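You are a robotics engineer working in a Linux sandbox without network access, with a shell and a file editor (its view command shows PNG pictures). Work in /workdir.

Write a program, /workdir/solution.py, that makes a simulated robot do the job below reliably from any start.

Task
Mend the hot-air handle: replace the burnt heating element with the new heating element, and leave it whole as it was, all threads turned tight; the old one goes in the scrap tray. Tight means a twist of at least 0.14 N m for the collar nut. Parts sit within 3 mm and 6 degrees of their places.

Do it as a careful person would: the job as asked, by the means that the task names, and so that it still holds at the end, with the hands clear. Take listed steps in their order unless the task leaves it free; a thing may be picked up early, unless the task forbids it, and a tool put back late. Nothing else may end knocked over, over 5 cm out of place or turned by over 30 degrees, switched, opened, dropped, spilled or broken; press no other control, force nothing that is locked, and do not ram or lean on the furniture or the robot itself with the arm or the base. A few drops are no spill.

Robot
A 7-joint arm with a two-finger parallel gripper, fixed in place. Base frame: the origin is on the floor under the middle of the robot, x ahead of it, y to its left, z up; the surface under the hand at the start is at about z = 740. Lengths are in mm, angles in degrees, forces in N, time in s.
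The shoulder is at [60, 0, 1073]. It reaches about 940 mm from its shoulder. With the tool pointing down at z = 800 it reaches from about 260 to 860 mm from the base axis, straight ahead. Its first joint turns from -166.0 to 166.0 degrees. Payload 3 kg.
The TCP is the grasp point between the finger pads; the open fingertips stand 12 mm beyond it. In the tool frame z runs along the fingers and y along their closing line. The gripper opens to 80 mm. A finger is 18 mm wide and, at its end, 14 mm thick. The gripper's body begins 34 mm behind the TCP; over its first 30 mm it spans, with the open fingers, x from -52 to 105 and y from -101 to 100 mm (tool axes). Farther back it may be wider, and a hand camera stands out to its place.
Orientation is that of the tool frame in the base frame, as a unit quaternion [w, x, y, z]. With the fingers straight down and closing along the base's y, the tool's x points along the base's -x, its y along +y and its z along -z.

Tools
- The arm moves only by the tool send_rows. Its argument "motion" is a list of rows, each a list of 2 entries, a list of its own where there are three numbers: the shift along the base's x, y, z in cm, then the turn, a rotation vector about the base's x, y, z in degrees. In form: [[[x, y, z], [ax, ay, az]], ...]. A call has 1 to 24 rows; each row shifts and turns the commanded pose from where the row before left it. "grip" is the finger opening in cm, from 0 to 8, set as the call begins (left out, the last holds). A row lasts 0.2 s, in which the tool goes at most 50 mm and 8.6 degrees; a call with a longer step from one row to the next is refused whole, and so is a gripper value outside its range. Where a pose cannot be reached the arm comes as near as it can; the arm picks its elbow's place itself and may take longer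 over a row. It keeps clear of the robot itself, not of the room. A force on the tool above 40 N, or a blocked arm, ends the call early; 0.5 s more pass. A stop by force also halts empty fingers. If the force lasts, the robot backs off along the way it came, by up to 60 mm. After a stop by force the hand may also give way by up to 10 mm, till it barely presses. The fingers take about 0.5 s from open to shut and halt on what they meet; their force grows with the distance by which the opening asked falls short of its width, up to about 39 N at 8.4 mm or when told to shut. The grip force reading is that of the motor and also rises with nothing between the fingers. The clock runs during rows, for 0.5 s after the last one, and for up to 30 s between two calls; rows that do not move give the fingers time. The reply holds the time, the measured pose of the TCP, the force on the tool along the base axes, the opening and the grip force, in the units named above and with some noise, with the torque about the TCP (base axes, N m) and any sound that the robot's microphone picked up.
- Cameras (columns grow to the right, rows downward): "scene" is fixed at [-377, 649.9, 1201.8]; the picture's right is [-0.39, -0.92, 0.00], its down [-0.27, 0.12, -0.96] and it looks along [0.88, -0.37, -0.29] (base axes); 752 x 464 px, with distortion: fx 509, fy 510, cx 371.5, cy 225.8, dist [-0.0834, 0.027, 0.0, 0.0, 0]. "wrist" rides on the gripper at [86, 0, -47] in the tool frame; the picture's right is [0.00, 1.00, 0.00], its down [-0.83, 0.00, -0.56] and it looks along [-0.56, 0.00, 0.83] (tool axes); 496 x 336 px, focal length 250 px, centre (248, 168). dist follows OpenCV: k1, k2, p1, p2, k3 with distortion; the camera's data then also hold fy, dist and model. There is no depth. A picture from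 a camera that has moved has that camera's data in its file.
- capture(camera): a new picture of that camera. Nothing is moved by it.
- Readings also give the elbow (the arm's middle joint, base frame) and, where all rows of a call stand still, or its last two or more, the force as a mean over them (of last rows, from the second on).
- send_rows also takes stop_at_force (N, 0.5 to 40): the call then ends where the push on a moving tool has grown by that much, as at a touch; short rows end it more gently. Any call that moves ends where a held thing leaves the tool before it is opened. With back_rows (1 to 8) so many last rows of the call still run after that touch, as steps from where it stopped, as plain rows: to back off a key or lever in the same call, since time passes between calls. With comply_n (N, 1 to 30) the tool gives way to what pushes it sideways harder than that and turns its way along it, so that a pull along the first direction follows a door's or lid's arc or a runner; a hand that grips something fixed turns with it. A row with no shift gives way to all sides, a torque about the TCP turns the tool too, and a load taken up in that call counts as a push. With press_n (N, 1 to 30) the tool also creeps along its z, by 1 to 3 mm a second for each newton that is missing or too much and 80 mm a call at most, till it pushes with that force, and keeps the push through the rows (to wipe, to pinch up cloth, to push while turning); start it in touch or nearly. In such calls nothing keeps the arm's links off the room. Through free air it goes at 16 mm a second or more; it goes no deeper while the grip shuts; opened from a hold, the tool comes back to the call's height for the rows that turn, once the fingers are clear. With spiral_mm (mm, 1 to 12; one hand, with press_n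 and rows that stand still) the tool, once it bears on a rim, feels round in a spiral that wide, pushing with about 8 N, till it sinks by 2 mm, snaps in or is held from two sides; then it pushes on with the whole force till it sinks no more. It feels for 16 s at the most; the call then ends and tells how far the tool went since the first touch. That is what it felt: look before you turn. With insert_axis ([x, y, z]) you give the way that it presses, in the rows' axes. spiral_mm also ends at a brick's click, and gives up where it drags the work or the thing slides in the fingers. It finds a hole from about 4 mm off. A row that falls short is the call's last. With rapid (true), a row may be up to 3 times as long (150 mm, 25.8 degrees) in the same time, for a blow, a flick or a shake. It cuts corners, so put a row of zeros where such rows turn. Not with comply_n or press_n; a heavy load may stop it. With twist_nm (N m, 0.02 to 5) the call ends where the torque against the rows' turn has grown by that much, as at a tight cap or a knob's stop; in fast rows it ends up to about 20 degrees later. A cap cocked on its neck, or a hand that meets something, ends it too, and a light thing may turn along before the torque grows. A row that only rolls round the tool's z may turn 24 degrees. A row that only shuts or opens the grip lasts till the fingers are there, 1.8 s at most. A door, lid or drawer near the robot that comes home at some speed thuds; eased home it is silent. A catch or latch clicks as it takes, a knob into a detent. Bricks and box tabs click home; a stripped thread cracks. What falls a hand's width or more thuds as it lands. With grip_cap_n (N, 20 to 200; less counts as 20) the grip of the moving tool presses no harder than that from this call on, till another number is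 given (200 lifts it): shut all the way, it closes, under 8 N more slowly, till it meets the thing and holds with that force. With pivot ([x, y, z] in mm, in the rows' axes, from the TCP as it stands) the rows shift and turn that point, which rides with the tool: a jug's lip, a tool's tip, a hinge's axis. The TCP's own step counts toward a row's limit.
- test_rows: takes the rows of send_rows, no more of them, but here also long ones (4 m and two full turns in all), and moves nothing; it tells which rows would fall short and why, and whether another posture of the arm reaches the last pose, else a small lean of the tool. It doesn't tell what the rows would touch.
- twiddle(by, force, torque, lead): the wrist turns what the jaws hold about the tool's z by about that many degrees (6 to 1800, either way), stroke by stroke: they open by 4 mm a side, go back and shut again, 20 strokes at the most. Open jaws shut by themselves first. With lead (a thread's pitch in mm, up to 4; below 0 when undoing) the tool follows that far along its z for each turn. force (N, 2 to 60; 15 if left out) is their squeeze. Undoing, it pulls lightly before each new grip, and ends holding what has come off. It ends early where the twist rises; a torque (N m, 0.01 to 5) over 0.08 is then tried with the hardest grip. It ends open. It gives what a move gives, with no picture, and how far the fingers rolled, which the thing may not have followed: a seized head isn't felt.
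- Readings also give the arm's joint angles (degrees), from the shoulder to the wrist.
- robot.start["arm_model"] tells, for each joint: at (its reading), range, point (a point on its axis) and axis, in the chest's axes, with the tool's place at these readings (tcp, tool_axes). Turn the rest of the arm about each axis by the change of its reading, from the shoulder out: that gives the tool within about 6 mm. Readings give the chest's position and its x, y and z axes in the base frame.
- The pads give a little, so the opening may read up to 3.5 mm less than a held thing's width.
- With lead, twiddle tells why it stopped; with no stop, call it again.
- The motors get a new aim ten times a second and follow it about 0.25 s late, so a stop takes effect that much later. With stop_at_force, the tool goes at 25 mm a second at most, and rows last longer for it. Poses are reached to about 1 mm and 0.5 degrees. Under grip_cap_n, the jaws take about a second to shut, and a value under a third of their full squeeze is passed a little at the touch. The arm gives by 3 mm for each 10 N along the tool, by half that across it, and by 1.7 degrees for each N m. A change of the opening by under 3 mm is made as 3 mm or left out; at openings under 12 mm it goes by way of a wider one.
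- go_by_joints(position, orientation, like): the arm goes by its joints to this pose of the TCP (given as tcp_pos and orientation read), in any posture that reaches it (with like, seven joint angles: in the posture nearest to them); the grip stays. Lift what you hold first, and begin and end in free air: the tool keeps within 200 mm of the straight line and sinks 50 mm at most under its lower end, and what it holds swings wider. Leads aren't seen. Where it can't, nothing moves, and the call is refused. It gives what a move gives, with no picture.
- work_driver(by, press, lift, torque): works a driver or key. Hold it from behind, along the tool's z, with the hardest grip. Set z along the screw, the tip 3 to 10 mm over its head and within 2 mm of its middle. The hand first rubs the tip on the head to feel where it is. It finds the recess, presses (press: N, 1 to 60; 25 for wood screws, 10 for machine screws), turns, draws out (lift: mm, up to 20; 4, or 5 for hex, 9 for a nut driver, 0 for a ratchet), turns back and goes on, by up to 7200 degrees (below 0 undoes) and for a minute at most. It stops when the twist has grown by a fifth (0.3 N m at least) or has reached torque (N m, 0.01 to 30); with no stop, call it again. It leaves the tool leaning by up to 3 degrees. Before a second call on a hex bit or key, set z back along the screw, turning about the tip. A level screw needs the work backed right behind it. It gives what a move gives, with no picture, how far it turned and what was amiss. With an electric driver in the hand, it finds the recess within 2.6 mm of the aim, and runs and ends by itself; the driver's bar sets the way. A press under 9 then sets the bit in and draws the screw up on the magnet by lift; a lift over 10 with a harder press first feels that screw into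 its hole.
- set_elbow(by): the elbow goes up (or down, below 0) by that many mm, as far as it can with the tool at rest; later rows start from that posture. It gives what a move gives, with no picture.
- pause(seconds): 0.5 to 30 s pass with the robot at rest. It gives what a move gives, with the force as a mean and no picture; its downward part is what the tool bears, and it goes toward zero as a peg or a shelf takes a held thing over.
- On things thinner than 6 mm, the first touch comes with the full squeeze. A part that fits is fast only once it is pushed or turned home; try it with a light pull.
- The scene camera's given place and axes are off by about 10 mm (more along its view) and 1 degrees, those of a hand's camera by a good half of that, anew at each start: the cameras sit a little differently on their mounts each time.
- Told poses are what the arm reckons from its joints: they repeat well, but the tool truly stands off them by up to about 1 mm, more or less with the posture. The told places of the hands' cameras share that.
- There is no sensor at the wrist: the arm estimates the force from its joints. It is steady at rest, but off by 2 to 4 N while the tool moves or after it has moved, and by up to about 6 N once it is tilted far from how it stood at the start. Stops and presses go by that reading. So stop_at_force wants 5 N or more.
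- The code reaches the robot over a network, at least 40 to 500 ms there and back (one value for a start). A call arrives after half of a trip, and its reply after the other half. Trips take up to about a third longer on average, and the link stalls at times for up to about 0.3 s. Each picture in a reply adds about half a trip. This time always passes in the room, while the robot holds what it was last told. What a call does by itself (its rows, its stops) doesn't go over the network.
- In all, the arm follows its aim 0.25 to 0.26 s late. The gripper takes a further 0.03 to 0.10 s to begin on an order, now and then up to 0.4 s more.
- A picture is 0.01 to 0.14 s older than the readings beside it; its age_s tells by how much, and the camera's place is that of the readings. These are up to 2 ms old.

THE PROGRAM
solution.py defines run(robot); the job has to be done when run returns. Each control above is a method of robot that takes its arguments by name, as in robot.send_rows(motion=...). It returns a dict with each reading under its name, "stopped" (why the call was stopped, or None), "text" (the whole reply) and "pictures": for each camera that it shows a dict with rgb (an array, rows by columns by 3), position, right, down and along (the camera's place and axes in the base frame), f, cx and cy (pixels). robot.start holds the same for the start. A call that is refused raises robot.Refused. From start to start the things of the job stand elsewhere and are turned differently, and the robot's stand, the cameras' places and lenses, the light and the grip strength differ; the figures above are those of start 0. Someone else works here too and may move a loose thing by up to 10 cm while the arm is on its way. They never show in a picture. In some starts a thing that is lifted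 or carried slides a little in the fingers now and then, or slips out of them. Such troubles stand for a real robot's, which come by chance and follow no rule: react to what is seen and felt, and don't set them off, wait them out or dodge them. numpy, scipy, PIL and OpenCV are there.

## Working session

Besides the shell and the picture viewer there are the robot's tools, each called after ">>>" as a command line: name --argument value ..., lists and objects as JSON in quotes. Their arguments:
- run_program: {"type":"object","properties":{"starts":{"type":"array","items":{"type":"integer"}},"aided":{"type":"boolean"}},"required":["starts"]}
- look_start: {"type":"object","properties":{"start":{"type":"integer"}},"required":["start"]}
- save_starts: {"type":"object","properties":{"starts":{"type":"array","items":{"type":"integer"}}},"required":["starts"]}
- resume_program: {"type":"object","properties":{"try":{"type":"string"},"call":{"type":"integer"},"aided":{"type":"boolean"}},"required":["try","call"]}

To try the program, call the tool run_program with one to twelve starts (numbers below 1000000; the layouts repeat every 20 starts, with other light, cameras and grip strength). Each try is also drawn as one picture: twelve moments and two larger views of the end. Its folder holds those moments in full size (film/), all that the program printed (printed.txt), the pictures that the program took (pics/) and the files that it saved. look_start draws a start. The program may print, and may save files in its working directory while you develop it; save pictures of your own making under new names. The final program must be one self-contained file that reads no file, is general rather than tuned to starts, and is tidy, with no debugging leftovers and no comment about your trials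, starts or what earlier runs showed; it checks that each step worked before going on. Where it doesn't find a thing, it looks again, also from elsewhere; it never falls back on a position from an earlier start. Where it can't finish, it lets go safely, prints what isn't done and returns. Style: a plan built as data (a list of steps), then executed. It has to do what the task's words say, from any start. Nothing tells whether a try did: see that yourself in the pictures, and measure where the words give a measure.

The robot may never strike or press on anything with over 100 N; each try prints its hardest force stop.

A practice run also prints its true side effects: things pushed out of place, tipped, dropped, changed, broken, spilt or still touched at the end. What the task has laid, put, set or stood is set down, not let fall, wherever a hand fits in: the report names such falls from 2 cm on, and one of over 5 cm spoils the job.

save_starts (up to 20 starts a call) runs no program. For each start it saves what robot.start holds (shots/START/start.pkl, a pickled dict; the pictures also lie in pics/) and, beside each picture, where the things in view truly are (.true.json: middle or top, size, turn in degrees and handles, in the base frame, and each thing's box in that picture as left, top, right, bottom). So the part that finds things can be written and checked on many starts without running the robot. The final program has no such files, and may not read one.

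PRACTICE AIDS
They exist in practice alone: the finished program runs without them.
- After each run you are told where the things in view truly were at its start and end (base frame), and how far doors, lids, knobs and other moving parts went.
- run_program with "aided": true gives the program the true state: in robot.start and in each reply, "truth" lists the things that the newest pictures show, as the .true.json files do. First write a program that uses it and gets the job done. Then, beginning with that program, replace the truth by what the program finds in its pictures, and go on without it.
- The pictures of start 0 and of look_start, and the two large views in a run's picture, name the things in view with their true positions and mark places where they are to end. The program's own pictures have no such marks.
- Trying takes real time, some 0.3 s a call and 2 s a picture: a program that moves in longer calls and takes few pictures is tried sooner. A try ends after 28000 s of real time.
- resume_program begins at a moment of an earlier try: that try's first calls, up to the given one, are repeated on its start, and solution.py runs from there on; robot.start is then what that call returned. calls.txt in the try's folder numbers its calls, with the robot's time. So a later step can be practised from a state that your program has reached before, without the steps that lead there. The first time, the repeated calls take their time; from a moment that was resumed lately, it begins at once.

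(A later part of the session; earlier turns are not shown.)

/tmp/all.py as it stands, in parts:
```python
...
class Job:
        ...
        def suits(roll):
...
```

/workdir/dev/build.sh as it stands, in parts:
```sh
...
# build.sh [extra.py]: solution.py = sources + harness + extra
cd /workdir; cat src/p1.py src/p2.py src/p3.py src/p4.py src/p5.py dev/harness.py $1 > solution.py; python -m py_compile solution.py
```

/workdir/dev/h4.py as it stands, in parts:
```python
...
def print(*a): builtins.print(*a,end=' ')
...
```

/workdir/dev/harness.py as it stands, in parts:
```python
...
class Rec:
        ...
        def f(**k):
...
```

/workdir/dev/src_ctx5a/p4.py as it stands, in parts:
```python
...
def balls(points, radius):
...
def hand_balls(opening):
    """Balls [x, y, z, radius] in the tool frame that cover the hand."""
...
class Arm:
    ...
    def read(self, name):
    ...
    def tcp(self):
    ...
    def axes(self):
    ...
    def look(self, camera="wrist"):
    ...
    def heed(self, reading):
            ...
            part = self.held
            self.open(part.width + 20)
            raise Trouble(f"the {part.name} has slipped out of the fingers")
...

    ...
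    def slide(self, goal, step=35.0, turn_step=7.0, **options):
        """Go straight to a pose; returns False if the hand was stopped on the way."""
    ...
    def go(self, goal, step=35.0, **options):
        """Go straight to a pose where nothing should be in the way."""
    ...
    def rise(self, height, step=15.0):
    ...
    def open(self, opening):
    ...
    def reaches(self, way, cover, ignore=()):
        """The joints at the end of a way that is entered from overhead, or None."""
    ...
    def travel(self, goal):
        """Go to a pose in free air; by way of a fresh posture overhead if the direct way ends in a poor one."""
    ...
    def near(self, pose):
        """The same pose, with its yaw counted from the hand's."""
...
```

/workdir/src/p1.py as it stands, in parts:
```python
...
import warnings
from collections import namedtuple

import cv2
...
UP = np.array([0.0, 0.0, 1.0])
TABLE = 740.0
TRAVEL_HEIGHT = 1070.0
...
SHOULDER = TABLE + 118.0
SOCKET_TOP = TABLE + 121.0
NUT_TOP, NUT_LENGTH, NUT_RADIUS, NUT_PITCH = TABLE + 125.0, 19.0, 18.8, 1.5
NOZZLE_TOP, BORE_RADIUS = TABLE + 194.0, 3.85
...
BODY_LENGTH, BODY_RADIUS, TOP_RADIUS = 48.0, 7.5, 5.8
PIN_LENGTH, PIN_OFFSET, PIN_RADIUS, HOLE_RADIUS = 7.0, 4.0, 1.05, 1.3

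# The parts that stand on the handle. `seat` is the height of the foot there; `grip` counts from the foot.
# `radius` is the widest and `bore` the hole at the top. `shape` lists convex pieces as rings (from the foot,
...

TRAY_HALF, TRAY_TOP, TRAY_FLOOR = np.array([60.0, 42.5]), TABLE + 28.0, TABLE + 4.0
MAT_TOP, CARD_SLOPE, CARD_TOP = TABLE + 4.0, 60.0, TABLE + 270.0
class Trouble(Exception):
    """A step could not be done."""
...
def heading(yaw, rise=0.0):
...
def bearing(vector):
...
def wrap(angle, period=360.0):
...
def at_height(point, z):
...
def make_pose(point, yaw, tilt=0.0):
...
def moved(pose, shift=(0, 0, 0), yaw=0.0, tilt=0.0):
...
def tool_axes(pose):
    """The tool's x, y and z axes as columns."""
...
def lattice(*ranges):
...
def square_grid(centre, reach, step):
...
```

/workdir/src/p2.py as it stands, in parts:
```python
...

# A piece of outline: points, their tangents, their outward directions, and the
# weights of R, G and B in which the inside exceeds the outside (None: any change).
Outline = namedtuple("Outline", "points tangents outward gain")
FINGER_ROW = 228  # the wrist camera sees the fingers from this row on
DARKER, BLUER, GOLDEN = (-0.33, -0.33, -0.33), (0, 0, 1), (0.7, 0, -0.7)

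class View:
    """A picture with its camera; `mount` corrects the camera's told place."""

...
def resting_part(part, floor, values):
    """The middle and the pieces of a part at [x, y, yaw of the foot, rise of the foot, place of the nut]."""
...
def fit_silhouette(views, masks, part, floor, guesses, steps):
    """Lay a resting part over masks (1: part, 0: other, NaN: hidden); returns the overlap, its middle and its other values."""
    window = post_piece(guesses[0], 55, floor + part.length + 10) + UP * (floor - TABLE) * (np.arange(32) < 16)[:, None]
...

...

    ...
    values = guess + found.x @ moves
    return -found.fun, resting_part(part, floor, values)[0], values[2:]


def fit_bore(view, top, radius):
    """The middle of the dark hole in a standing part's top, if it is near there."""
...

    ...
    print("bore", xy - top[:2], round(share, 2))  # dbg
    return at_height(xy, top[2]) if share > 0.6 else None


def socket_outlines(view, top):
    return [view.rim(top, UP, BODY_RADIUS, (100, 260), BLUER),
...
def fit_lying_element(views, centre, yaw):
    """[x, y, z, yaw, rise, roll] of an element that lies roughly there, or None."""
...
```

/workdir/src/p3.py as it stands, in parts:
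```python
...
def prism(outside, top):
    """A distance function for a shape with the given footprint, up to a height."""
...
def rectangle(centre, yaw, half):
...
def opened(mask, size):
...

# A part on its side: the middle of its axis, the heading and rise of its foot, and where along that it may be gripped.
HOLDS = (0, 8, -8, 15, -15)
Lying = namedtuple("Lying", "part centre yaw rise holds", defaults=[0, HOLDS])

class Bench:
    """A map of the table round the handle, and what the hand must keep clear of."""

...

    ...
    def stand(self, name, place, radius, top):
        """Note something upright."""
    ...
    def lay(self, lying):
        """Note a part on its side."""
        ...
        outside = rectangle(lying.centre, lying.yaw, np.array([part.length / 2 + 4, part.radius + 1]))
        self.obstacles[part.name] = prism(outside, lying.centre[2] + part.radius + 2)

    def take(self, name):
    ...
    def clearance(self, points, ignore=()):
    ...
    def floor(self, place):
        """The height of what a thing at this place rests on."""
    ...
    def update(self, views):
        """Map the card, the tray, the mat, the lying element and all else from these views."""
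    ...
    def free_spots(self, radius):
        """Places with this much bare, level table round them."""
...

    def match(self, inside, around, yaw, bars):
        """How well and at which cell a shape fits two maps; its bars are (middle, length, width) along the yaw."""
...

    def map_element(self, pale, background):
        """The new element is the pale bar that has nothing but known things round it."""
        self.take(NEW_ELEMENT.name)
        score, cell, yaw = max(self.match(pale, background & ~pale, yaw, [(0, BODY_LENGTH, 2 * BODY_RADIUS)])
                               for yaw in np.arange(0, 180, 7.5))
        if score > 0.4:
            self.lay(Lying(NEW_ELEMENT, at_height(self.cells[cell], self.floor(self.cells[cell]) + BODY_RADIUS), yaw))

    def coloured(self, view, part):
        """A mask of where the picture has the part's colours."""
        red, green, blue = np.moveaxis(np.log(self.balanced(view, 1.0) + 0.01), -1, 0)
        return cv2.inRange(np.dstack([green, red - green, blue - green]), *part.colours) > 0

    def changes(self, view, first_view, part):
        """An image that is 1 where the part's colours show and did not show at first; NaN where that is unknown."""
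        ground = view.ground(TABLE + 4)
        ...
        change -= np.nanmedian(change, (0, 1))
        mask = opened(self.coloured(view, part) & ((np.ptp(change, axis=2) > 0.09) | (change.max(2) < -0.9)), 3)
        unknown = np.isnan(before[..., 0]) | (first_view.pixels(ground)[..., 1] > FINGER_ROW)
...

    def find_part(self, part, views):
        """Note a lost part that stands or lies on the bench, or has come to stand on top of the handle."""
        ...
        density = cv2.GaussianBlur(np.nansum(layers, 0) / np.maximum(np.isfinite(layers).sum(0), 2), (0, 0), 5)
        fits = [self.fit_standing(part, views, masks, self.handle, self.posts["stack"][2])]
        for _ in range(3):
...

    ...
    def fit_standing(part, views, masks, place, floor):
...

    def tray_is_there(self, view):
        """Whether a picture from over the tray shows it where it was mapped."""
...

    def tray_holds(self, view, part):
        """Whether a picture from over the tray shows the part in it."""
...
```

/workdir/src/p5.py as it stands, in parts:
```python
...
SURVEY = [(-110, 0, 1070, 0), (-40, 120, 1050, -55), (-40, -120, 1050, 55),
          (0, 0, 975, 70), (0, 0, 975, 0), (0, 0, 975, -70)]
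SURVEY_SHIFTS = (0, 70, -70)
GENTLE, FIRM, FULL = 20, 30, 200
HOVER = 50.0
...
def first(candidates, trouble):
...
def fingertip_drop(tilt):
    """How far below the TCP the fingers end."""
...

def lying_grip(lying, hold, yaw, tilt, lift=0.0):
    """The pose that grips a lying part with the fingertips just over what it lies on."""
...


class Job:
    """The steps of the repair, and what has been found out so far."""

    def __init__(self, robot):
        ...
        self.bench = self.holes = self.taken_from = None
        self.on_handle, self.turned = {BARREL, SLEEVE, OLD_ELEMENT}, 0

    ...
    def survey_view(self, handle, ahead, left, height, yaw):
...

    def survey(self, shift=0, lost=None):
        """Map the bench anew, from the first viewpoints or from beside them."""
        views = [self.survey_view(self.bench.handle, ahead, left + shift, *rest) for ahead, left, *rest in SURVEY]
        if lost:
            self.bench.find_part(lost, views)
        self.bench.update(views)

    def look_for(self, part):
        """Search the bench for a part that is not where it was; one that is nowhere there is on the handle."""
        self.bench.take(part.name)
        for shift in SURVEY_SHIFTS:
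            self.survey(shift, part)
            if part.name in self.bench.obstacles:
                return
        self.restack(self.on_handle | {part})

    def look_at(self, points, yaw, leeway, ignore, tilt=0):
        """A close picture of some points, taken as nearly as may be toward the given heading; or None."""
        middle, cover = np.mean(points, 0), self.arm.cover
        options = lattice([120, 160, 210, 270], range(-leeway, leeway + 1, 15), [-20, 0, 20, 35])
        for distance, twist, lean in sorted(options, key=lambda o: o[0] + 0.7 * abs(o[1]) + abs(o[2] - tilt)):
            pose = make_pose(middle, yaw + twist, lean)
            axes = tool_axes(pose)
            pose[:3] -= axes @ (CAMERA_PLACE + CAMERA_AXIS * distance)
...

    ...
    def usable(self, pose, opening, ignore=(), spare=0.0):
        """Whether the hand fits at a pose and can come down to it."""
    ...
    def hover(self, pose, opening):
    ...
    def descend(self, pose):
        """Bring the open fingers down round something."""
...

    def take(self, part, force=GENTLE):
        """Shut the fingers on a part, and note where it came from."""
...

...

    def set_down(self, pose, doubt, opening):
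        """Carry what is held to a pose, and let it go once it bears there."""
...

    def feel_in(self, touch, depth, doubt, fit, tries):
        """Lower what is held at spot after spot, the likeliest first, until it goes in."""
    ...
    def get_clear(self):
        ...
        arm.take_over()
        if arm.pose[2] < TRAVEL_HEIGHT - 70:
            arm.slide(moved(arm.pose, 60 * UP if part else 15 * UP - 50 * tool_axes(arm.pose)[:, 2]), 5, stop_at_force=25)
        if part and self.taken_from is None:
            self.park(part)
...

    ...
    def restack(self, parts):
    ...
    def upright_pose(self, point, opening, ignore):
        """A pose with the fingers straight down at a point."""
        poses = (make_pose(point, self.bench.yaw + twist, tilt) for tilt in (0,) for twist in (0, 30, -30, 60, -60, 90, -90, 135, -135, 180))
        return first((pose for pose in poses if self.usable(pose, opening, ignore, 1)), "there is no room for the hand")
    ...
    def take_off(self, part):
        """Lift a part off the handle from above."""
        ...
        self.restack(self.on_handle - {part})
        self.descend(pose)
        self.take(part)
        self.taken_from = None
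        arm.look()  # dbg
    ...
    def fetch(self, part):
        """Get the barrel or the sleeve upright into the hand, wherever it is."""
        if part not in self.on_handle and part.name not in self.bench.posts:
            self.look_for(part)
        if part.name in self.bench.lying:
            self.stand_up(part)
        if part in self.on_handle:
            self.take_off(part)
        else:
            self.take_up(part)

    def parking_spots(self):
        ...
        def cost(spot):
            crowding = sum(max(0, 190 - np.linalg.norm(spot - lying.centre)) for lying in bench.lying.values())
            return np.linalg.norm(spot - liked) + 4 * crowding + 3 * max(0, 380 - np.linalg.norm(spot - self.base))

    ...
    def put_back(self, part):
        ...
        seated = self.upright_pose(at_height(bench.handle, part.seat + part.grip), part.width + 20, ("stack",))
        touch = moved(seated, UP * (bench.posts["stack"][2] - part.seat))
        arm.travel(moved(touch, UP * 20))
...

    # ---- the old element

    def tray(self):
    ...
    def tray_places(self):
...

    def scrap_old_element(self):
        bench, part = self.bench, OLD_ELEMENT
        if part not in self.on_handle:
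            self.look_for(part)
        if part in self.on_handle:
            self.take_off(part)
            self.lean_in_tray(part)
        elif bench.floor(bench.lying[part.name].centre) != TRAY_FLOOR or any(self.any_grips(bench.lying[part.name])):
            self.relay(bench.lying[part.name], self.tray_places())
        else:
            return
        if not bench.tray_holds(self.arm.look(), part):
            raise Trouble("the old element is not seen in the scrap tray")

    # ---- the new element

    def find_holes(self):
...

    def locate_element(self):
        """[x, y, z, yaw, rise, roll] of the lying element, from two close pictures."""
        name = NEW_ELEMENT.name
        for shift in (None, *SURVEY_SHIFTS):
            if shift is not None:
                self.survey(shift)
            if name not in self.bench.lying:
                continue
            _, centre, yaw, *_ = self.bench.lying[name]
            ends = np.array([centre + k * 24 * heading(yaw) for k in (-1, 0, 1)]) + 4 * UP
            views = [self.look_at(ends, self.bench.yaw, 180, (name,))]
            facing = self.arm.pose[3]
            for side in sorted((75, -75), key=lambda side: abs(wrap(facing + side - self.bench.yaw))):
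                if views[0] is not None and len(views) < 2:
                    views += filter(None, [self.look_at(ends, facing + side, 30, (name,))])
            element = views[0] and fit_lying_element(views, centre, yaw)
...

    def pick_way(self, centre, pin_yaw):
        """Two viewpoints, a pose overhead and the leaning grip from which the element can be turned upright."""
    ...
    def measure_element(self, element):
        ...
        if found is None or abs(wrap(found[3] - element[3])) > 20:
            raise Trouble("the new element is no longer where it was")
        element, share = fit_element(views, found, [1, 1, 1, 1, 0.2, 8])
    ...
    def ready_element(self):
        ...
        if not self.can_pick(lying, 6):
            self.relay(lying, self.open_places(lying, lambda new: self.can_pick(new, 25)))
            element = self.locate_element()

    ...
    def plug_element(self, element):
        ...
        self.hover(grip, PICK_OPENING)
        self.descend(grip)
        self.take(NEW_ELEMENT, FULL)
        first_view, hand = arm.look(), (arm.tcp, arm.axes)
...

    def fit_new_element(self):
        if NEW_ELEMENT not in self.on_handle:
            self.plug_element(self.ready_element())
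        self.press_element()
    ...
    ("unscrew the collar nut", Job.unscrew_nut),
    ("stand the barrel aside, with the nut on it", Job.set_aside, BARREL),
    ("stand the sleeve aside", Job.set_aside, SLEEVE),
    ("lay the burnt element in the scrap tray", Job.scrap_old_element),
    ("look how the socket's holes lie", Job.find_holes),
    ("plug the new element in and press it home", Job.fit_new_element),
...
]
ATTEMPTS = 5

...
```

View /workdir/dev/m0.png

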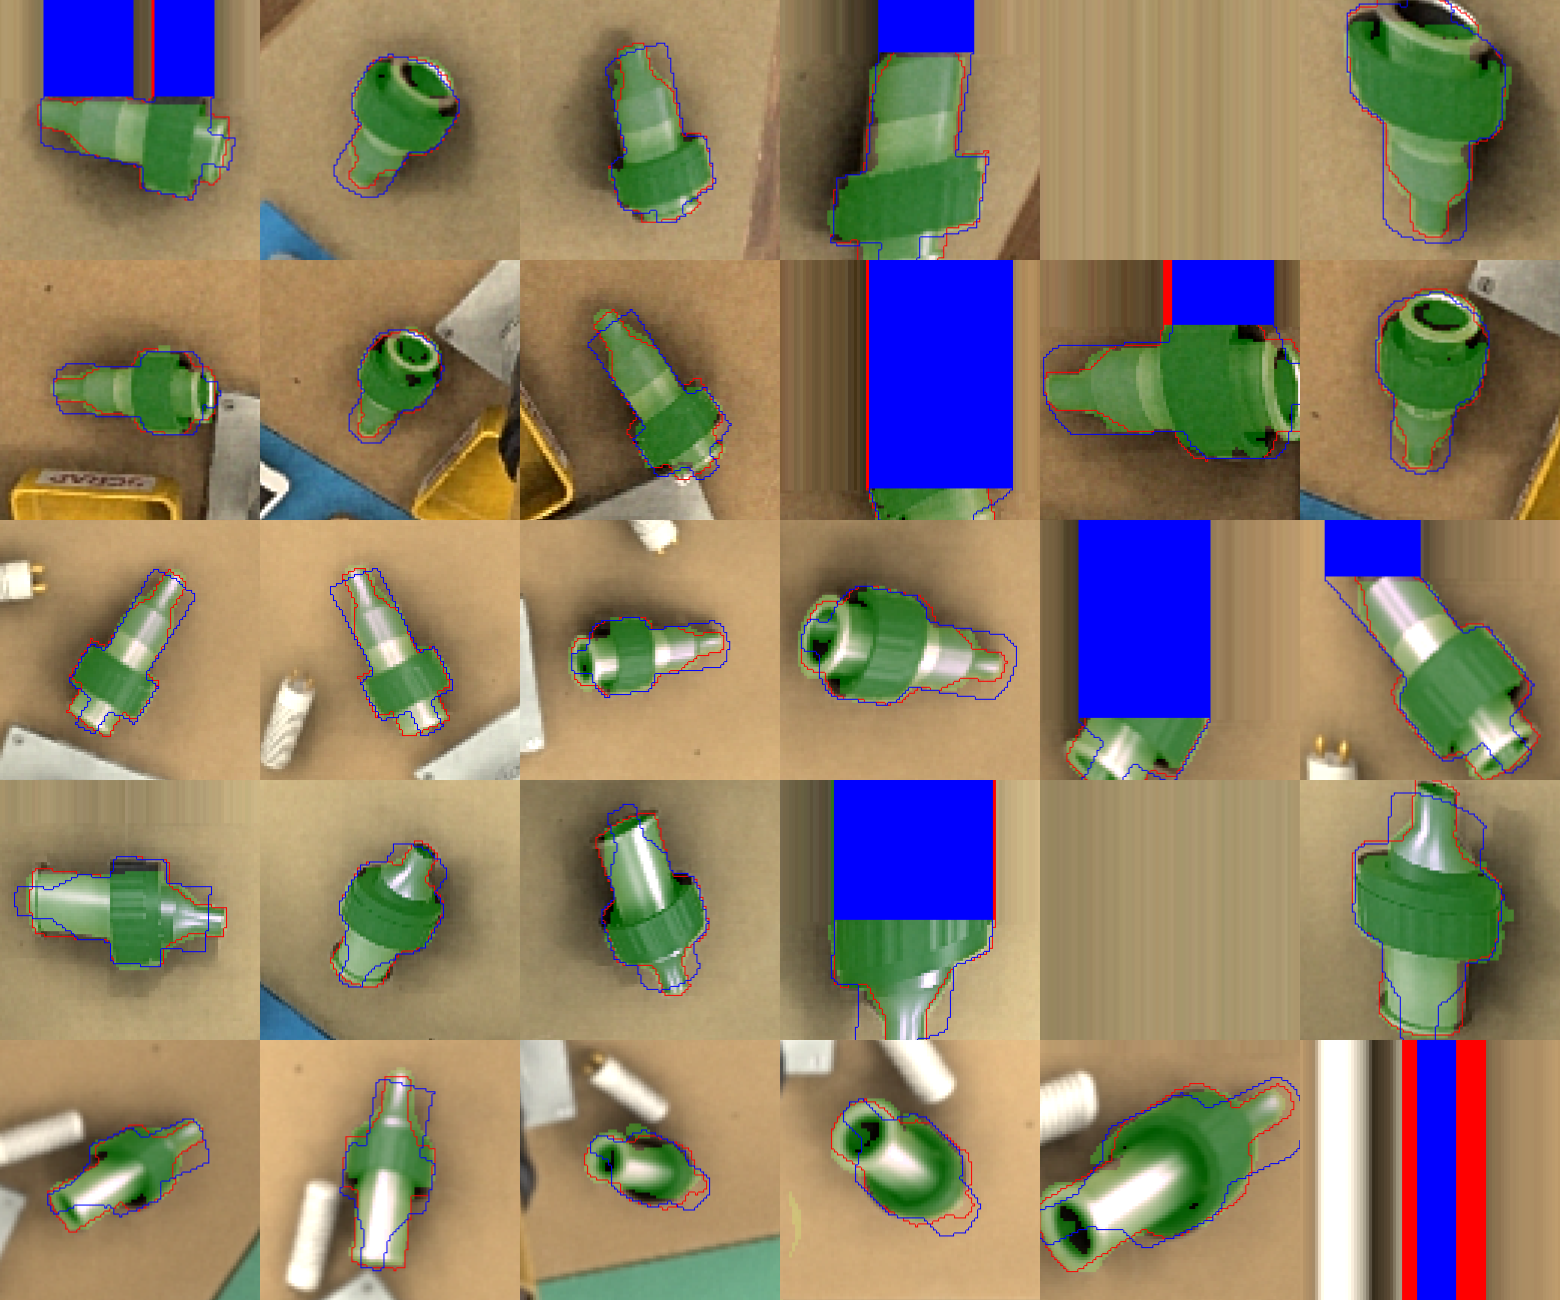

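```bash
cd /workdir; sed -n 308,345p runs/027_start2/log.txt | grep -v '^##' | sed 's/<put_back<carry_out//; s/; the commanded.*//; s/the force on the tool changed by as much as was asked/F/' | cut -c1-200; grep -h 'feel_in.*stop_at' runs/027_start[01]/log.txt | sed 's/<put_back<carry_out//; s/; the commanded.*//' | cut -c1-170
```

```text
276 t456.7 slide<go<travel<hover<take_up<fetch {} p[241.8, 426.5, 835.4] F[0.1, -2.0, 1.1] Tz-0.05 w37.6 q[ 90  13 -21 144  12  23  13]  
277 t457.5 open<hover<take_up<fetch {'grip': 4.2} p[241.8, 426.5, 835.5] F[0.0, -2.0, 1.2] Tz-0.06 w41.6 q[ 90  13 -21 144  12  23  13]  
278 PIC look<check_standing<take_up<fetch [('steel barrel', [242.0, 426.0, 778.0], -45.0, 0), ('new heating ', [256.0, 567.0, 882.0], -43.0, 0), ('collar nut', [242.0, 425.0, 749.0], -27.0, 0), ('burn
279 t460.7 slide<descend<take_up<fetch {'stop_at_force': 10} p[242.0, 426.0, 785.8] F[0.9, 1.5, 0.3] Tz-0.01 w41.6 q[ 85  22 -15 142  19  17   7]  
280 t461.7 trim<descend<take_up<fetch {} p[240.9, 425.5, 785.6] F[0.4, 1.3, 0.8] Tz-0.05 w41.6 q[ 85  21 -15 142  19  16   7]  
281 t463.3 close<grip<take<take_up<fetch<put_back {'grip': 0, 'grip_cap_n': 20} p[240.9, 424.7, 785.5] F[0.6, 0.0, 1.0] Tz-0.06 w22.0 q[ 85  21 -14 142  19  16   7]  
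282 t465.1 slide<go<rise<take_up<fetch<put_back {} p[241.3, 425.6, 825.7] F[-0.7, 1.0, -1.3] Tz-0.13 w22.0 q[ 89  15 -19 144  13  22  12]  
283 t466.9 slide<go<travel {} p[241.4, 425.6, 976.1] F[0.7, 1.1, -0.8] Tz-0.06 w22.0 q[ 89  -7 -22 141  -4  45  24]  
284 t468.7 slide<go<travel {} p[255.7, 567.4, 977.4] F[-0.9, -0.1, 1.2] Tz-0.08 w22.0 q[ 92  15 -23 113   7  52  20]  
285 PIC look [('mica sleeve', [255.0, 567.0, 885.0], 45.0, 0), ('steel barrel', [256.0, 569.0, 970.0], -45.0, 0), ('new heating ', [256.0, 567.0, 882.0], -43.0, 0), ('collar nut', [256.0, 569.0, 930.0
286 t471.4 slide<feel_in {'stop_at_force': 6} p[255.6, 567.4, 960.0] F[1.3, -1.0, 0.4] Tz-0.02 w22.0 q[ 92  17 -22 114   8  50  20]  
287 t472.4 slide<go<feel_in {} p[255.9, 566.4, 960.2] F[1.0, -0.1, -0.1] Tz-0.06 w22.0 q[ 92  17 -22 114   8  50  20]  
288 t475.6 slide<feel_in {'stop_at_force': 5} p[255.8, 566.7, 955.7] F[0.1, 0.1, 1.1] Tz-0.01 w22.0 q[ 92  17 -22 114   8  49  20] stopped in row 13: F
289 t476.6 slide<go<feel_in {} p[255.7, 566.5, 960.6] F[-0.3, 0.6, 0.2] Tz-0.14 w22.0 q[ 92  17 -22 114   8  49  19]  
290 t477.5 slide<go<feel_in {} p[255.7, 566.5, 960.5] F[-0.3, 0.5, 0.4] Tz-0.15 w22.0 q[ 92  17 -22 114   8  49  19]  
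291 t480.1 slide<feel_in {'stop_at_force': 5} p[255.5, 566.8, 955.5] F[-1.0, 0.1, 1.8] Tz0.0 w22.0 q[ 92  17 -22 114   8  49  19] stopped in row 10: F
292 t481.1 slide<go<feel_in {} p[255.5, 566.8, 960.7] F[-0.5, 0.0, 0.9] Tz-0.09 w22.0 q[ 92  17 -22 114   8  50  20]  
293 t482.1 slide<go<feel_in {} p[256.4, 567.1, 960.5] F[0.1, 0.0, -0.4] Tz-0.08 w22.0 q[ 92  17 -22 114   8  50  20]  
294 t485.0 slide<feel_in {'stop_at_force': 5} p[256.2, 567.7, 957.3] F[1.3, -0.3, 0.5] Tz0.01 w22.0 q[ 91  17 -22 114   8  49  20] stopped in row 12: F
295 t486.0 slide<go<feel_in {} p[256.2, 567.5, 960.6] F[1.1, -0.2, 0.5] Tz-0.08 w22.0 q[ 91  17 -22 114   8  49  19]  
296 t487.0 slide<go<feel_in {} p[256.3, 566.5, 960.4] F[1.6, 0.5, 0.3] Tz-0.08 w22.0 q[ 91  17 -22 114   8  49  19]  
297 t489.6 slide<feel_in {'stop_at_force': 5} p[257.0, 566.8, 957.4] F[0.1, 1.6, 0.8] Tz-0.01 w22.0 q[ 91  17 -21 114   8  49  19] stopped in row 10: F
298 t490.6 slide<go<feel_in {} p[256.9, 566.9, 960.3] F[-0.6, 0.9, -0.6] Tz-0.1 w22.0 q[ 91  17 -21 114   8  50  20]  
299 t491.6 slide<go<feel_in {} p[255.0, 568.1, 960.2] F[-0.4, 1.1, -0.3] Tz-0.11 w22.0 q[ 91  17 -21 114   8  50  20]  
300 t494.3 slide<feel_in {'stop_at_force': 5} p[255.1, 567.1, 955.4] F[0.8, -0.9, 1.7] Tz0.04 w22.0 q[ 91  17 -21 114   8  49  20] stopped in row 11: F
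301 t495.5 slide<go<feel_in {} p[255.0, 568.5, 960.5] F[-0.9, -0.9, 0.1] Tz-0.14 w22.0 q[ 91  17 -21 114   8  50  20]  
302 t496.5 slide<go<feel_in {} p[256.3, 567.7, 960.3] F[-0.6, -0.4, 1.0] Tz-0.08 w22.0 q[ 91  17 -21 114   8  50  20]  
303 t500.2 slide<feel_in {'stop_at_force': 5} p[256.1, 567.0, 955.4] F[-0.5, -1.0, -0.9] Tz-0.09 w22.0 q[ 91  17 -21 114   8  49  19] stopped in row 15: F
304 t501.4 slide<go<feel_in {} p[256.4, 567.5, 960.7] F[-0.3, -1.2, -0.7] Tz-0.16 w22.0 q[ 91  17 -21 114   7  50  20]  
305 t502.3 slide<go<feel_in {} p[256.6, 566.5, 960.4] F[-0.7, -0.6, -1.0] Tz-0.12 w22.0 q[ 91  17 -21 114   7  50  20]  
306 t506.8 slide<feel_in {'stop_at_force': 5} p[256.7, 566.1, 949.6] F[-0.7, 0.0, -0.2] Tz-0.04 w22.0 q[ 90  18 -21 114   8  48  20]  
239 t423.8 slide<feel_in<plug_element<fit_new_element<carry_out {'stop_at_force': 6} p[335.0, 423.9, 892.6] F[1.0, -1.8, 0.4] Tz0.04 w13.9 q[  48   23   -3  115   37   75
241 t428.2 slide<feel_in<plug_element<fit_new_element<carry_out {'stop_at_force': 5} p[335.0, 424.0, 885.0] F[1.0, -1.8, 1.0] Tz0.03 w13.9 q[  48   24   -3  115   37   75
266 t472.5 slide<feel_in {'stop_at_force': 6} p[327.3, 424.9, 949.0] F[-0.9, 0.0, 0.8] Tz0.03 w18.2 q[ 54   2   3 135   0  41  12]  
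268 t478.0 slide<feel_in {'stop_at_force': 5} p[327.2, 425.0, 937.7] F[0.2, 0.0, 1.0] Tz-0.04 w18.2 q[ 54   3   3 136   0  40  12]  
285 t507.3 slide<feel_in {'stop_at_force': 6} p[328.4, 425.3, 960.6] F[1.0, -0.7, 1.0] Tz0.14 w21.4 q[ 52   1   5 135   0  43  12]  
287 t512.9 slide<feel_in {'stop_at_force': 5} p[327.2, 424.7, 950.2] F[0.7, -0.7, 1.1] Tz0.09 w21.4 q[ 52   2   5 135   0  42  12]  
236 t389.1 slide<feel_in<plug_element<fit_new_element<carry_out {'stop_at_force': 6} p[263.8, 497.6, 891.0] F[-1.0, -2.2, 1.1] Tz-0.18 w14.0 q[  56   29    0  105   31   
238 t393.2 slide<feel_in<plug_element<fit_new_element<carry_out {'stop_at_force': 5} p[263.8, 497.1, 884.3] F[-0.5, -3.1, 2.5] Tz-0.19 w14.0 q[  56   30    0  105   31   
263 t436.1 slide<feel_in {'stop_at_force': 6} p[255.5, 495.1, 948.4] F[-0.8, -0.4, 1.3] Tz0.14 w17.6 q[ 75   7  -7 129   1  43  22]  
265 t441.5 slide<feel_in {'stop_at_force': 5} p[255.4, 496.3, 937.7] F[-1.0, -0.4, 1.4] Tz0.16 w17.6 q[ 75   8  -7 129   1  42  21]  
282 t467.4 slide<feel_in {'stop_at_force': 6} p[255.1, 496.2, 960.7] F[0.0, -0.3, 0.4] Tz0.03 w21.8 q[ 76   6  -7 128   1  45  22]  
284 t472.7 slide<feel_in {'stop_at_force': 5} p[255.8, 496.0, 950.1] F[-0.4, 0.3, 0.6] Tz0.1 w21.8 q[ 76   7  -7 129   1  44  22]  
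```

```bash
cd /workdir; python - <<'E'
def sub(s, a, b, n=1):
    assert s.count(a) >= 1, a
    return s.replace(a, b) if n == 0 else s.replace(a, b, n)
def between(s, a, b, new):
    i = s.index(a); j = s.index(b, i); return s[:i] + new + s[j:]

p1=open('src/p1.py').read()
p1=between(p1,"# The parts that stand on the handle.","TRAY_HALF, TRAY_TOP",'''
class Part(NamedTuple):
    """A part that stands on the handle."""
    name: str
    seat: float  # the height of its foot there
    length: float
    radius: float  # the widest
    bore: float  # the radius of the hole in its top
    grip: float  # how far from the foot it is gripped upright
    width: float  # and how wide it is there
    holds: tuple  # how far from the middle toward the foot it may be gripped lying
    hold_width: float
    shape: tuple  # convex pieces, each as rings (distance from the foot, radius)
    colours: tuple  # bounds on the logarithms of G, R/G and B/G, the handle's plate being 0


BARREL = Part("barrel", SHOULDER, 76, 19.5, BORE_RADIUS, 46, 22, (-34,), 10,
              (((0, 11.5), (50, 11), (61, 5.5)), ((61, 5), (76, 5))), ((-4, -0.15, -0.3), (0.2, 0.35, 0.3)))
SLEEVE = Part("sleeve", SHOULDER, 54, 9.5, 8, 37, 18, (0, 8, -8, 15, -15, -20), 18,
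              (((0, 9), (54, 9)),), ((-4, 0.08, -0.9), (0.3, 0.4, -0.35)))
OLD_ELEMENT = Part("old element", SOCKET_TOP - PIN_LENGTH, 55, 8, 0, 41, 15, (0, 8, -8, 15, -15), 15,
                   (((3.5, 7.5), (51.5, 7.5)),), ((-4, 0, -0.5), (-0.6, 0.4, 0.05)))
NEW_ELEMENT = OLD_ELEMENT._replace(name="new element", colours=((-0.6, -0.1, -0.25), (1, 0.2, 0.15)))

''')
p1=sub(p1,"from collections import namedtuple\n","from typing import NamedTuple\n")
open('src/p1.py','w').write(p1)

p2=open('src/p2.py').read()
p2=between(p2,"# A piece of outline:","FINGER_ROW =","")
p2=sub(p2,"class View:",'''class Outline(NamedTuple):
    """A piece of a thing's outline."""
    points: np.ndarray
    tangents: np.ndarray
    outward: np.ndarray
    gain: tuple  # the weights of R, G and B in which the inside exceeds the outside; None for any change


class View:''')
p2=sub(p2,"def fit_bore(view, top, radius):","def fit_bore(view, top, radius, least=0.5):")
p2=sub(p2,"if share > 0.6 else None\n\n\ndef socket_outlines","if share > least else None\n\n\ndef socket_outlines")
p2=sub(p2,'''returns the overlap, its middle and its other values."""''','''returns the overlap, its middle, and the values."""''')
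p2=sub(p2,"resting_part(part, floor, values)[0], values[2:]","resting_part(part, floor, values)[0], values")
open('src/p2.py','w').write(p2)

p3=open('src/p3.py').read()
p3=between(p3,"# A part on its side:","class Bench:",'''class Lying(NamedTuple):
    """A part on its side."""
    part: Part
    centre: np.ndarray
    yaw: float  # the heading of its foot
    rise: float = 0.0
    rest: float = BODY_RADIUS  # how high its middle is over its lowest point

    def point(self, hold):
        return self.centre + hold * heading(self.yaw, self.rise)

    def laid(self, place, yaw):
        return self._replace(centre=place + UP * self.rest, yaw=yaw)


''')
p3=sub(p3,"prism(outside, lying.centre[2] + part.radius + 2)","prism(outside, lying.centre[2] + max(lying.rest, part.radius) + 2)")
p3=sub(p3,'''        self.take(NEW_ELEMENT.name)
        score, cell''','''        score, cell''')
p3=between(p3,"    def match(","    def coloured(",'''    def map_element(self, pale, background):
        """The new element is the pale bar that has nothing but known things round it."""
        window = (np.stack(np.indices((51, 51)), -1) - 25) * self.CELL @ self.axes[:, :2]

        def match(yaw):
            outside = rectangle(np.zeros(2), yaw, np.array([BODY_LENGTH / 2, BODY_RADIUS]))(window)
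            inner, outer = (cv2.filter2D(np.float32(layer), -1, zone / zone.sum(), borderType=cv2.BORDER_CONSTANT)
                            for layer, zone in ((pale, outside < -0.5), (background & ~pale, np.abs(outside - 8) < 4)))
            return (inner * outer).max(), np.unravel_index((inner * outer).argmax(), self.SHAPE), yaw

        score, cell, yaw = max(map(match, np.arange(0, 180, 7.5)))
        if score > 0.4:
            self.lay(Lying(NEW_ELEMENT, at_height(self.cells[cell], self.floor(self.cells[cell]) + BODY_RADIUS), yaw))

''')
p3=sub(p3,"mask = opened(self.coloured(view, part) & ((np.ptp(change, axis=2) > 0.09) | (change.max(2) < -0.9)), 3)",
 "changed = (np.ptp(change, axis=2) > 0.09) | (change.max(2) < -0.9) | (change.min(2) > 0.2)\n        mask = opened(changed & self.coloured(view, part), 3)")
p3=between(p3,"        fits = [self.fit_standing(part","    def tray_is_there(",'''
        def standing(place, floor):
            guesses = [[x, y, 0, -90, 0] for x, y, _ in square_grid(place, 12, 12)]
            return floor, *fit_silhouette(views, masks, part, floor, guesses, [6, 6, 0, 0, 0])

        def lying(place, floor, rise, nut):
            thickest = (part.length / 2 - nut - NUT_LENGTH / 2) * (part is BARREL)
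            guesses = [[*(place - 0.8 * thickest * heading(yaw))[:2], yaw, rise, nut] for yaw in range(0, 360, 20)]
            return floor, *fit_silhouette(views, masks, part, floor, guesses, [8, 8, 12, 6, 8 * (part is BARREL)])

        fits = [standing(self.handle, self.posts["stack"][2])]
        for _ in range(3):
            place = self.cells[np.unravel_index(density.argmax(), self.SHAPE)]
            density[np.linalg.norm(self.cells - place, axis=2) < 50] = 0
            fits.append(standing(place, self.floor(place)))
            fits += [lying(place, self.floor(place), *way) for way in ([(12, 6), (-4, 34), (20, 30)] if part is BARREL else [(0, 0)])]
        floor, overlap, middle, (_, _, yaw, rise, _) = max(fits, key=lambda fit: fit[1])
        print("found", part.name, middle, np.array([yaw, rise]), "%.2f" % overlap, np.sort([int(100 * f[1]) for f in fits])[-2::-1][:3])  # dbg
        if overlap > 0.35 and part.bore and rise == -90:
            self.stand(part.name, middle, part.radius, floor + part.length)
        elif overlap > 0.35:
            self.lay(Lying(part, middle, yaw, rise, middle[2] - floor))

''')
open('src/p3.py','w').write(p3)

p5=open('src/p5.py').read()
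p5=between(p5,"def lying_grip(","class Job:",'''def lying_grip(lying, hold, yaw, tilt, under):
    """The pose that grips a lying part with the fingertips so far under its axis, or just over the table."""
    pose = make_pose(lying.point(hold), lying.yaw + yaw, tilt)
    height = max(pose[2] - under, TABLE + 1.3) + fingertip_drop(tilt)
    along = tool_axes(pose)[:, 2]
    return moved(pose, along * (height - pose[2]) / along[2])


''')
p5=sub(p5,"self.on_handle, self.turned = {BARREL, SLEEVE, OLD_ELEMENT}, 0","self.on_handle = {BARREL, SLEEVE, OLD_ELEMENT}\n        self.off_centre = self.searches = self.turned = 0")
p5=between(p5,"    def survey(self","    def look_at(",'''    def survey(self, shift=0, lost=None):
        """Map the bench anew, from the first viewpoints or from beside them."""
        lowest = self.bench.posts["stack"][2] + 30 + (lost.length if lost else 0)
        views = [self.survey_view(self.bench.handle, ahead, left + shift, max(height, lowest), yaw)
                 for ahead, left, height, yaw in SURVEY]
        if lost:
            self.bench.find_part(lost, views)
        self.bench.update(views)

    def look_for(self, part):
        """Search the bench for a part whose place is not known; if it is not seen there, it is felt for on the handle."""
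        if part in self.on_handle or part.name in self.bench.obstacles:
            return
        self.survey(SURVEY_SHIFTS[self.searches % len(SURVEY_SHIFTS)], part)
        self.searches += 1
        if part.name not in self.bench.obstacles:
            self.restack(self.on_handle | {part})

    def lose(self, part, trouble):
        self.bench.take(part.name)
        raise Trouble(f"the {part.name} {trouble}")

''')
p5=between(p5,"    def take(self, part","    def set_down(",'''    def take(self, part, pose, width, force=GENTLE):
        """Come down on a part, shut the fingers on it, and note where it came from."""
        arm = self.arm
        self.bench.take(part.name)
        self.descend(pose)
        self.grip(width, force, part.name)
        arm.held, self.taken_from, self.searches = part, arm.pose.copy(), 0
        self.off_centre = (arm.pose[:3] - arm.tcp) @ arm.axes[:, 0]

    def touch_down(self, pose, doubt):
        """Lower what is held until it bears; `pose` is where that should be."""
        arm = self.arm
        pose = arm.near(pose)
        if arm.slide(moved(pose, UP * doubt), 4, stop_at_force=7) or arm.slide(moved(pose, UP * doubt), 1, stop_at_force=8):
            return not arm.slide(moved(pose, -UP * (doubt + 3)), 0.7, stop_at_force=5)
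        return True

''')
p5=between(p5,"        if arm.pose[2] < TRAVEL_HEIGHT - 70:","        if part and self.taken_from is None:",'''        if arm.pose[2] < TRAVEL_HEIGHT - 70:
            arm.slide(moved(arm.pose, 60 * UP), 5, stop_at_force=25)
''')
p5=sub(p5,"poses = (make_pose(point, self.bench.yaw + twist, tilt) for tilt in (0,) for twist in","poses = (make_pose(point, self.bench.yaw + twist) for twist in")
p5=sub(p5,'''        self.descend(pose)
        self.take(part)
        self.taken_from = None''','''        self.take(part, pose, part.width)
        self.taken_from = None''')
p5=sub(p5,'''            self.bench.take(part.name)
            raise Trouble(f"the {part.name} does not stand where it should")''','''            self.lose(part, "does not stand where it should")''')
p5=sub(p5,'''        self.descend(pose)
        self.take(part)
        self.arm.rise(40, 8)''','''        self.take(part, pose, part.width)
        self.arm.rise(40, 8)''')
p5=sub(p5,'''        if part not in self.on_handle and part.name not in self.bench.posts:
            self.look_for(part)
''','''        self.look_for(part)
''')
p5=sub(p5,"3 * max(0, 380 - np.linalg.norm(spot - self.base))","2 * max(0, 470 - np.linalg.norm(spot - self.base))")
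p5=between(p5,"        touch = moved(seated, UP * (bench.posts","    # ---- the old element",'''        seated = moved(seated, -self.off_centre * tool_axes(seated)[:, 0])
        touch = moved(seated, UP * (bench.posts["stack"][2] - part.seat))
        arm.travel(moved(touch, UP * 20))
        arm.look()  # dbg
        if not self.feel_in(arm.near(touch), 8, 0.8, 0.6, 14):
            raise Trouble(f"the {part.name} does not go on")
        self.touch_down(make_pose(at_height(arm.pose, seated[2]), *arm.pose[3:]), 3)
        short = arm.tcp[2] - seated[2]
        print("seated", arm.tcp - seated[:3], arm.sounds, self.off_centre)  # dbg
        if short > 15:
            raise Trouble(f"the {part.name} sticks on its way down")
        arm.open(part.width + 20)
        self.restack(self.on_handle | {part})
        arm.go(make_pose(at_height(arm.pose, seated[2] + HOVER), *arm.pose[3:]), 15)
        if abs(short) > 2:
            top = at_height(bench.handle, part.seat + part.length)
            found = fit_bore(arm.look(), top, part.bore, 0.4)
            if found is None or np.linalg.norm(found - top) > 2.5:
                raise Trouble(f"the {part.name} is not down in its place")

    # ---- parts that lie

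    def any_grips(self, lying):
        """Grips for a lying part, the plainest first: the opening, the skew, and the values for lying_grip."""
        part = lying.part
        options = lattice([0, 15, -15, 28, -28], [0, 15, -15, 30, -30, 45, -45], part.holds, [0, 180], [9, 5.5, 2])
        for skew, tilt, hold, flip, under in sorted(options, key=lambda o: abs(o[0]) + abs(o[1]) / 3 + abs(o[2]) / 2 - 4 * o[4]):
            if part is BARREL and (skew or tilt * heading(flip)[0] < 0):
                continue
            turned = lying.point(hold) + 3 * UP + np.outer(np.linspace(-28, 28, 7) - hold, heading(lying.yaw + skew))
            if skew and self.bench.clearance(turned, (part.name, "mat")).min() < part.width / 2:
                continue
            for play in (6, 4):
                opening = (part.hold_width + 24 * abs(heading(skew)[1])) / heading(skew)[0] + 2 * play
                if self.usable(lying_grip(lying, hold, flip + skew, tilt, under), opening, (part.name,), 0.4):
                    yield opening, skew, (hold, flip + skew, tilt, under)

    def lift_lying(self, part, pose, opening):
        self.hover(pose, opening)
        self.arm.look()  # dbg
        self.take(part, pose, part.hold_width, FULL if part is BARREL else GENTLE)
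        self.arm.look()  # dbg
        self.arm.rise(40, 8)

    def relay(self, lying, places):
        """Lay a lying part at the first of some (point, heading) places that the hand reaches."""
        arm, part = self.arm, lying.part
        opening, skew, (hold, yaw, tilt, under) = first(self.any_grips(lying), f"there is no room to grip the {part.name}")
        grip = lying_grip(lying, hold, yaw, tilt, under)
        under = min(under, lying.point(hold)[2] - lying.centre[2] + lying.rest - 1.5)
        goals = ((lying_grip(goal, hold, yaw - skew, tilt, under), goal) for goal in (lying.laid(*place) for place in places))
        pose, goal = first((found for found in goals if self.usable(found[0], part.hold_width + 9, (part.name,))),
                           f"there is no place to lay the {part.name}")
        print("grip", grip, opening, hold, skew, "lay", pose)  # dbg
        self.lift_lying(part, grip, opening)
        arm.load = balls((np.array([goal.point(along) for along in (-20, 0, 20)]) - pose[:3]) @ tool_axes(pose), part.radius + 8)
        self.set_down(pose, 2, part.hold_width + 9)
        arm.rise(HOVER)
        return goal

    def open_places(self, lying, suits):
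        """Places on the open table where a part would lie as a test wants it."""
        liked = self.bench.handle + np.array([-110, 130]) @ self.bench.axes
        spots = self.bench.free_spots(lying.part.length / 2 + 18)
        for spot in sorted(spots, key=lambda spot: np.linalg.norm(spot - liked) + abs(np.linalg.norm(spot - self.base) - 540))[:60]:
            for twist in (-90, 90, -60, 60, -120, 120, 180, -30, 30, 0):
                yaw = bearing(spot - self.base) + twist
                if suits(lying.laid(spot, yaw)):
                    yield spot, yaw

    def raising_grips(self, lying, spare):
        """Grips near a lying part's top from which the hand can lean over until the part stands."""
        part = lying.part
        ways = [lying] if part is BARREL else [lying, lying._replace(yaw=lying.yaw + 180, rise=-lying.rise)]
        for way, under in itertools.product(ways, (9, 5.5)):
            pose = lying_grip(way, part.holds[-1], 0, 20, under)
            if self.usable(pose, part.hold_width + 14, (part.name,), 0.4) and self.elbow_room(pose, part) > spare:
                yield way, pose

    def elbow_room(self, pose, part):
        """How far the hand stays from all but the table and the part."""
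        points = pose[:3] + hand_balls(part.hold_width + 14)[:, :3] @ tool_axes(pose).T
        return self.bench.clearance(points, (part.name,)).min()

    def stand_up(self, part):
        """Stand a lying barrel or sleeve on its foot."""
        arm, bench, lying = self.arm, self.bench, self.bench.lying[part.name]
        if not any(self.raising_grips(lying, 0)):
            self.relay(lying, self.open_places(lying, lambda new: any(self.raising_grips(new, 20))))
            return
        lying, grip = next(self.raising_grips(lying, 0))
        foot = (lying.point(part.length / 2) - grip[:3]) @ tool_axes(grip)
        tilt, opening = max(grip[4] - 90 - lying.rise, -84), part.hold_width + 24

        def poses():
            for spot, twist in itertools.product(self.parking_spots()[:40], (180, 135, -135, 90, -90)):
                pose = make_pose(spot, bearing(spot - self.base) + twist, tilt)
                yield spot, moved(pose, -tool_axes(pose) @ foot)

        spot, pose = first((found for found in poses() if self.usable(found[1], opening, (part.name,), 2)
                            and self.elbow_room(found[1], part) > 12), f"there is no place to stand the {part.name}")
        print("raise", grip, pose)  # dbg
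        self.lift_lying(part, grip, part.hold_width + 14)
        arm.load = balls(np.linspace(0, 0.8, 4)[:, None] * foot, part.radius)
        self.set_down(pose, 8, opening)
        bench.stand(part.name, spot, part.radius, TABLE + part.length)
        arm.look()  # dbg
        arm.go(moved(arm.pose, 15 * UP - 45 * tool_axes(arm.pose)[:, 2]), 8)

''')
p5=sub(p5,'''        self.look_for(part)
        if part.name in self.bench.lying:
            self.stand_up(part)
''','''        self.look_for(part)
        for _ in range(3):
            if part.name in self.bench.lying:
                self.stand_up(part)
                self.look_for(part)
        if part.name in self.bench.lying:
            raise Trouble(f"the {part.name} could not be stood up")
''')
p5=between(p5,"    def scrap_old_element(","    # ---- the new element",'''    def scrap_old_element(self):
        bench, part = self.bench, OLD_ELEMENT
        self.look_for(part)
        if part in self.on_handle:
            self.take_off(part)
            self.lean_in_tray(part)
        else:
            lying = bench.lying[part.name]
            if bench.floor(lying.centre) == TRAY_FLOOR and (abs(lying.rise) < 12 or not any(self.any_grips(lying))):
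                return
            self.relay(lying, self.tray_places())
        view = self.look_at([at_height(bench.tray[0], TRAY_TOP)], self.arm.pose[3], 180, (), -20, 160)
        if view is None or not bench.tray_holds(view, part):
            raise Trouble("the old element is not seen in the scrap tray")

''')
p5=sub(p5,"def look_at(self, points, yaw, leeway, ignore, tilt=0):","def look_at(self, points, yaw, leeway, ignore, tilt=0, nearest=120):")
p5=sub(p5,"options = lattice([120, 160, 210, 270],","options = lattice(nearest + np.array([0, 40, 90, 150]),")
p5=between(p5,"    def locate_element(","    def pick_way(",'''    def locate_element(self):
        """[x, y, z, yaw, rise, roll] of the lying element, from two close pictures."""
        ignore, lying = (NEW_ELEMENT.name,), self.bench.lying[NEW_ELEMENT.name]
        ends = np.array([lying.point(along) for along in (-24, 0, 24)]) + 4 * UP
        views = [self.look_at(ends, self.bench.yaw, 180, ignore)]
        facing = self.arm.pose[3]
        for side in sorted((75, -75), key=lambda side: abs(wrap(facing + side - self.bench.yaw))):
            if views[0] is not None and len(views) < 2:
                views += filter(None, [self.look_at(ends, facing + side, 30, ignore)])
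        element = views[0] and fit_lying_element(views, lying.centre, lying.yaw)
        if element is None:
            self.lose(NEW_ELEMENT, "is not where it was seen")
        return element

''')
p5=sub(p5,'''            raise Trouble("the new element is no longer where it was")''','''            self.lose(NEW_ELEMENT, "is no longer where it was")''')
p5=sub(p5,'''            self.relay(lying, self.open_places(lying, lambda new: self.can_pick(new, 25)))
''','''            self.bench.lay(self.relay(lying, self.open_places(lying, lambda new: self.can_pick(new, 25))))
''')
p5=sub(p5,'''        self.descend(grip)
        self.take(NEW_ELEMENT, FULL)''','''        self.take(NEW_ELEMENT, grip, NEW_ELEMENT.width, FULL)''')
p5=sub(p5,'''    def fit_new_element(self):
''','''    def fit_new_element(self):
        self.look_for(NEW_ELEMENT)
''')
p5=sub(p5,'''    ("stand the barrel aside''','''    ("see what has moved meanwhile", Job.survey),
    ("stand the barrel aside''')
p5=sub(p5,'''    ("look how the socket's''','''    ("see what has moved meanwhile", Job.survey),
    ("look how the socket's''')
p5=sub(p5,"ATTEMPTS = 5","ATTEMPTS = 8")
open('src/p5.py','w').write(p5)
p4=open('src/p4.py').read()
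p4=sub(p4,"self.open(part.width + 20)","self.open(self.opening + 20)")
open('src/p4.py','w').write(p4)
E
bash dev/build.sh; cd dev; sed -i "s/(38-9.5-np.round.*else '')/''/" h4.py; python h4.py | sed 's/array//g; s/, dtype=int32//g'
```

```text
25 found barrel [223. 351. 756.] [146.  12.] 0.87 [83 82 81] | true (([223, 350, 755]), 104.0, 102)  1.9
25 found sleeve [115. 326. 749.] [14. -1.] 0.06 [5 5 4] | true (([291, 532, 885]), 45.0, 0)  0.7
26 found barrel [486. -19. 757.] [100.  11.] 0.88 [77 71 66] | true (([487, -20, 755]), -85.0, 102)  1.7
26 found sleeve [438.  39. 767.] [  0. -90.] 0.63 [41  5  4] | true (([438,  39, 767]), 0.0, 0)  0.7
26 found old element [591.  43. 749.] [-7.  3.] 0.53 [40 37 34] | true (([590,  42, 753]), -1.0, 104)  0.7
28 found barrel [376. 162. 757.] [350.  11.] 0.87 [76 76 72] | true (([375, 162, 756]), -16.0, 105)  1.7
28 found sleeve [232. 249. 764.] [144. -38.] 0.07 [2 1 1] | true (([482, 170, 885]), 1.0, 0)  0.7
29 found barrel [276. 492. 778.] [  0. -90.] 0.25 [24 24 23] | true (([233, 446,  14]), 48.0, 101)  1.8
29 found sleeve [217. 517. 767.] [  0. -90.] 0.65 [44  4  4] | true (([218, 517, 767]), 45.0, 0)  0.7
29 found old element [393. 560. 748.] [49. -0.] 0.51 [34 31 23] | true (([393, 554, 748]), 230.0, 90)  0.7
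30 found barrel [210. 538. 950.] [  0. -90.] 0.36 [23 21 21] | true (([220, 545, 961]), 3.0, 2)  1.7
31 found barrel [170. 501. 778.] [  0. -90.] 0.80 [60 57 55] | true (([169, 501, 778]), 45.0, 0)  1.7
31 found sleeve [187. 549. 749.] [115.   0.] 0.74 [70 38 33] | true (([186, 550, 749]), -64.0, 90)  0.8
31 found old element [376. 537. 753.] [141.   3.] 0.64 [27 20 20] | true (([375, 538, 752]), -43.0, 90)  0.7
32 found barrel [278. 343. 759.] [327.  -3.] 0.89 [88 79 78] | true (([278, 343, 757]), 149.0, 85)  1.8
32 found sleeve [279. 426. 749.] [74. -1.] 0.86 [51 48 37] | true (([279, 425, 749]), 255.0, 90)  0.6
32 found old element [453. 467. 753.] [-1. -3.] 0.69 [42 41 30] | true (([459, 465, 752]), 180.0, 90)  0.6
33 found barrel [342. 468. 778.] [  0. -90.] 0.83 [62 55 55] | true (([342, 468, 778]), 47.0, 0)  1.5
33 found sleeve [ 98. 501. 750.] [147.  -3.] 0.21 [19 12 10] | true (([362, 603, 885]), 47.0, 0)  0.7
34 found barrel [209. 569. 761.] [ 1. 20.] 0.77 [77 74 62] | true (([207, 570, 759]), -25.0, 112)  1.6
34 found sleeve [411. 479. 771.] [  0. -90.] 0.05 [5 4 4] | true (([326, 567, 885]), 45.0, 0)  0.7
35 found barrel [ 195. -393.  778.] [  0. -90.] 0.80 [65 63 62] | true (([ 195, -392,  778]), 270.0, 0)  1.8
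35 found sleeve [ 175. -442.  774.] [  0. -90.] 0.42 [37 11  8] | true (([ 176, -441,  775]), 270.0, 0)  0.7
35 found old element [  99. -511.  766.] [92. 46.] 0.67 [41 20 15] | true (([  98, -515,  762]), 255.0, 53)  0.7
```

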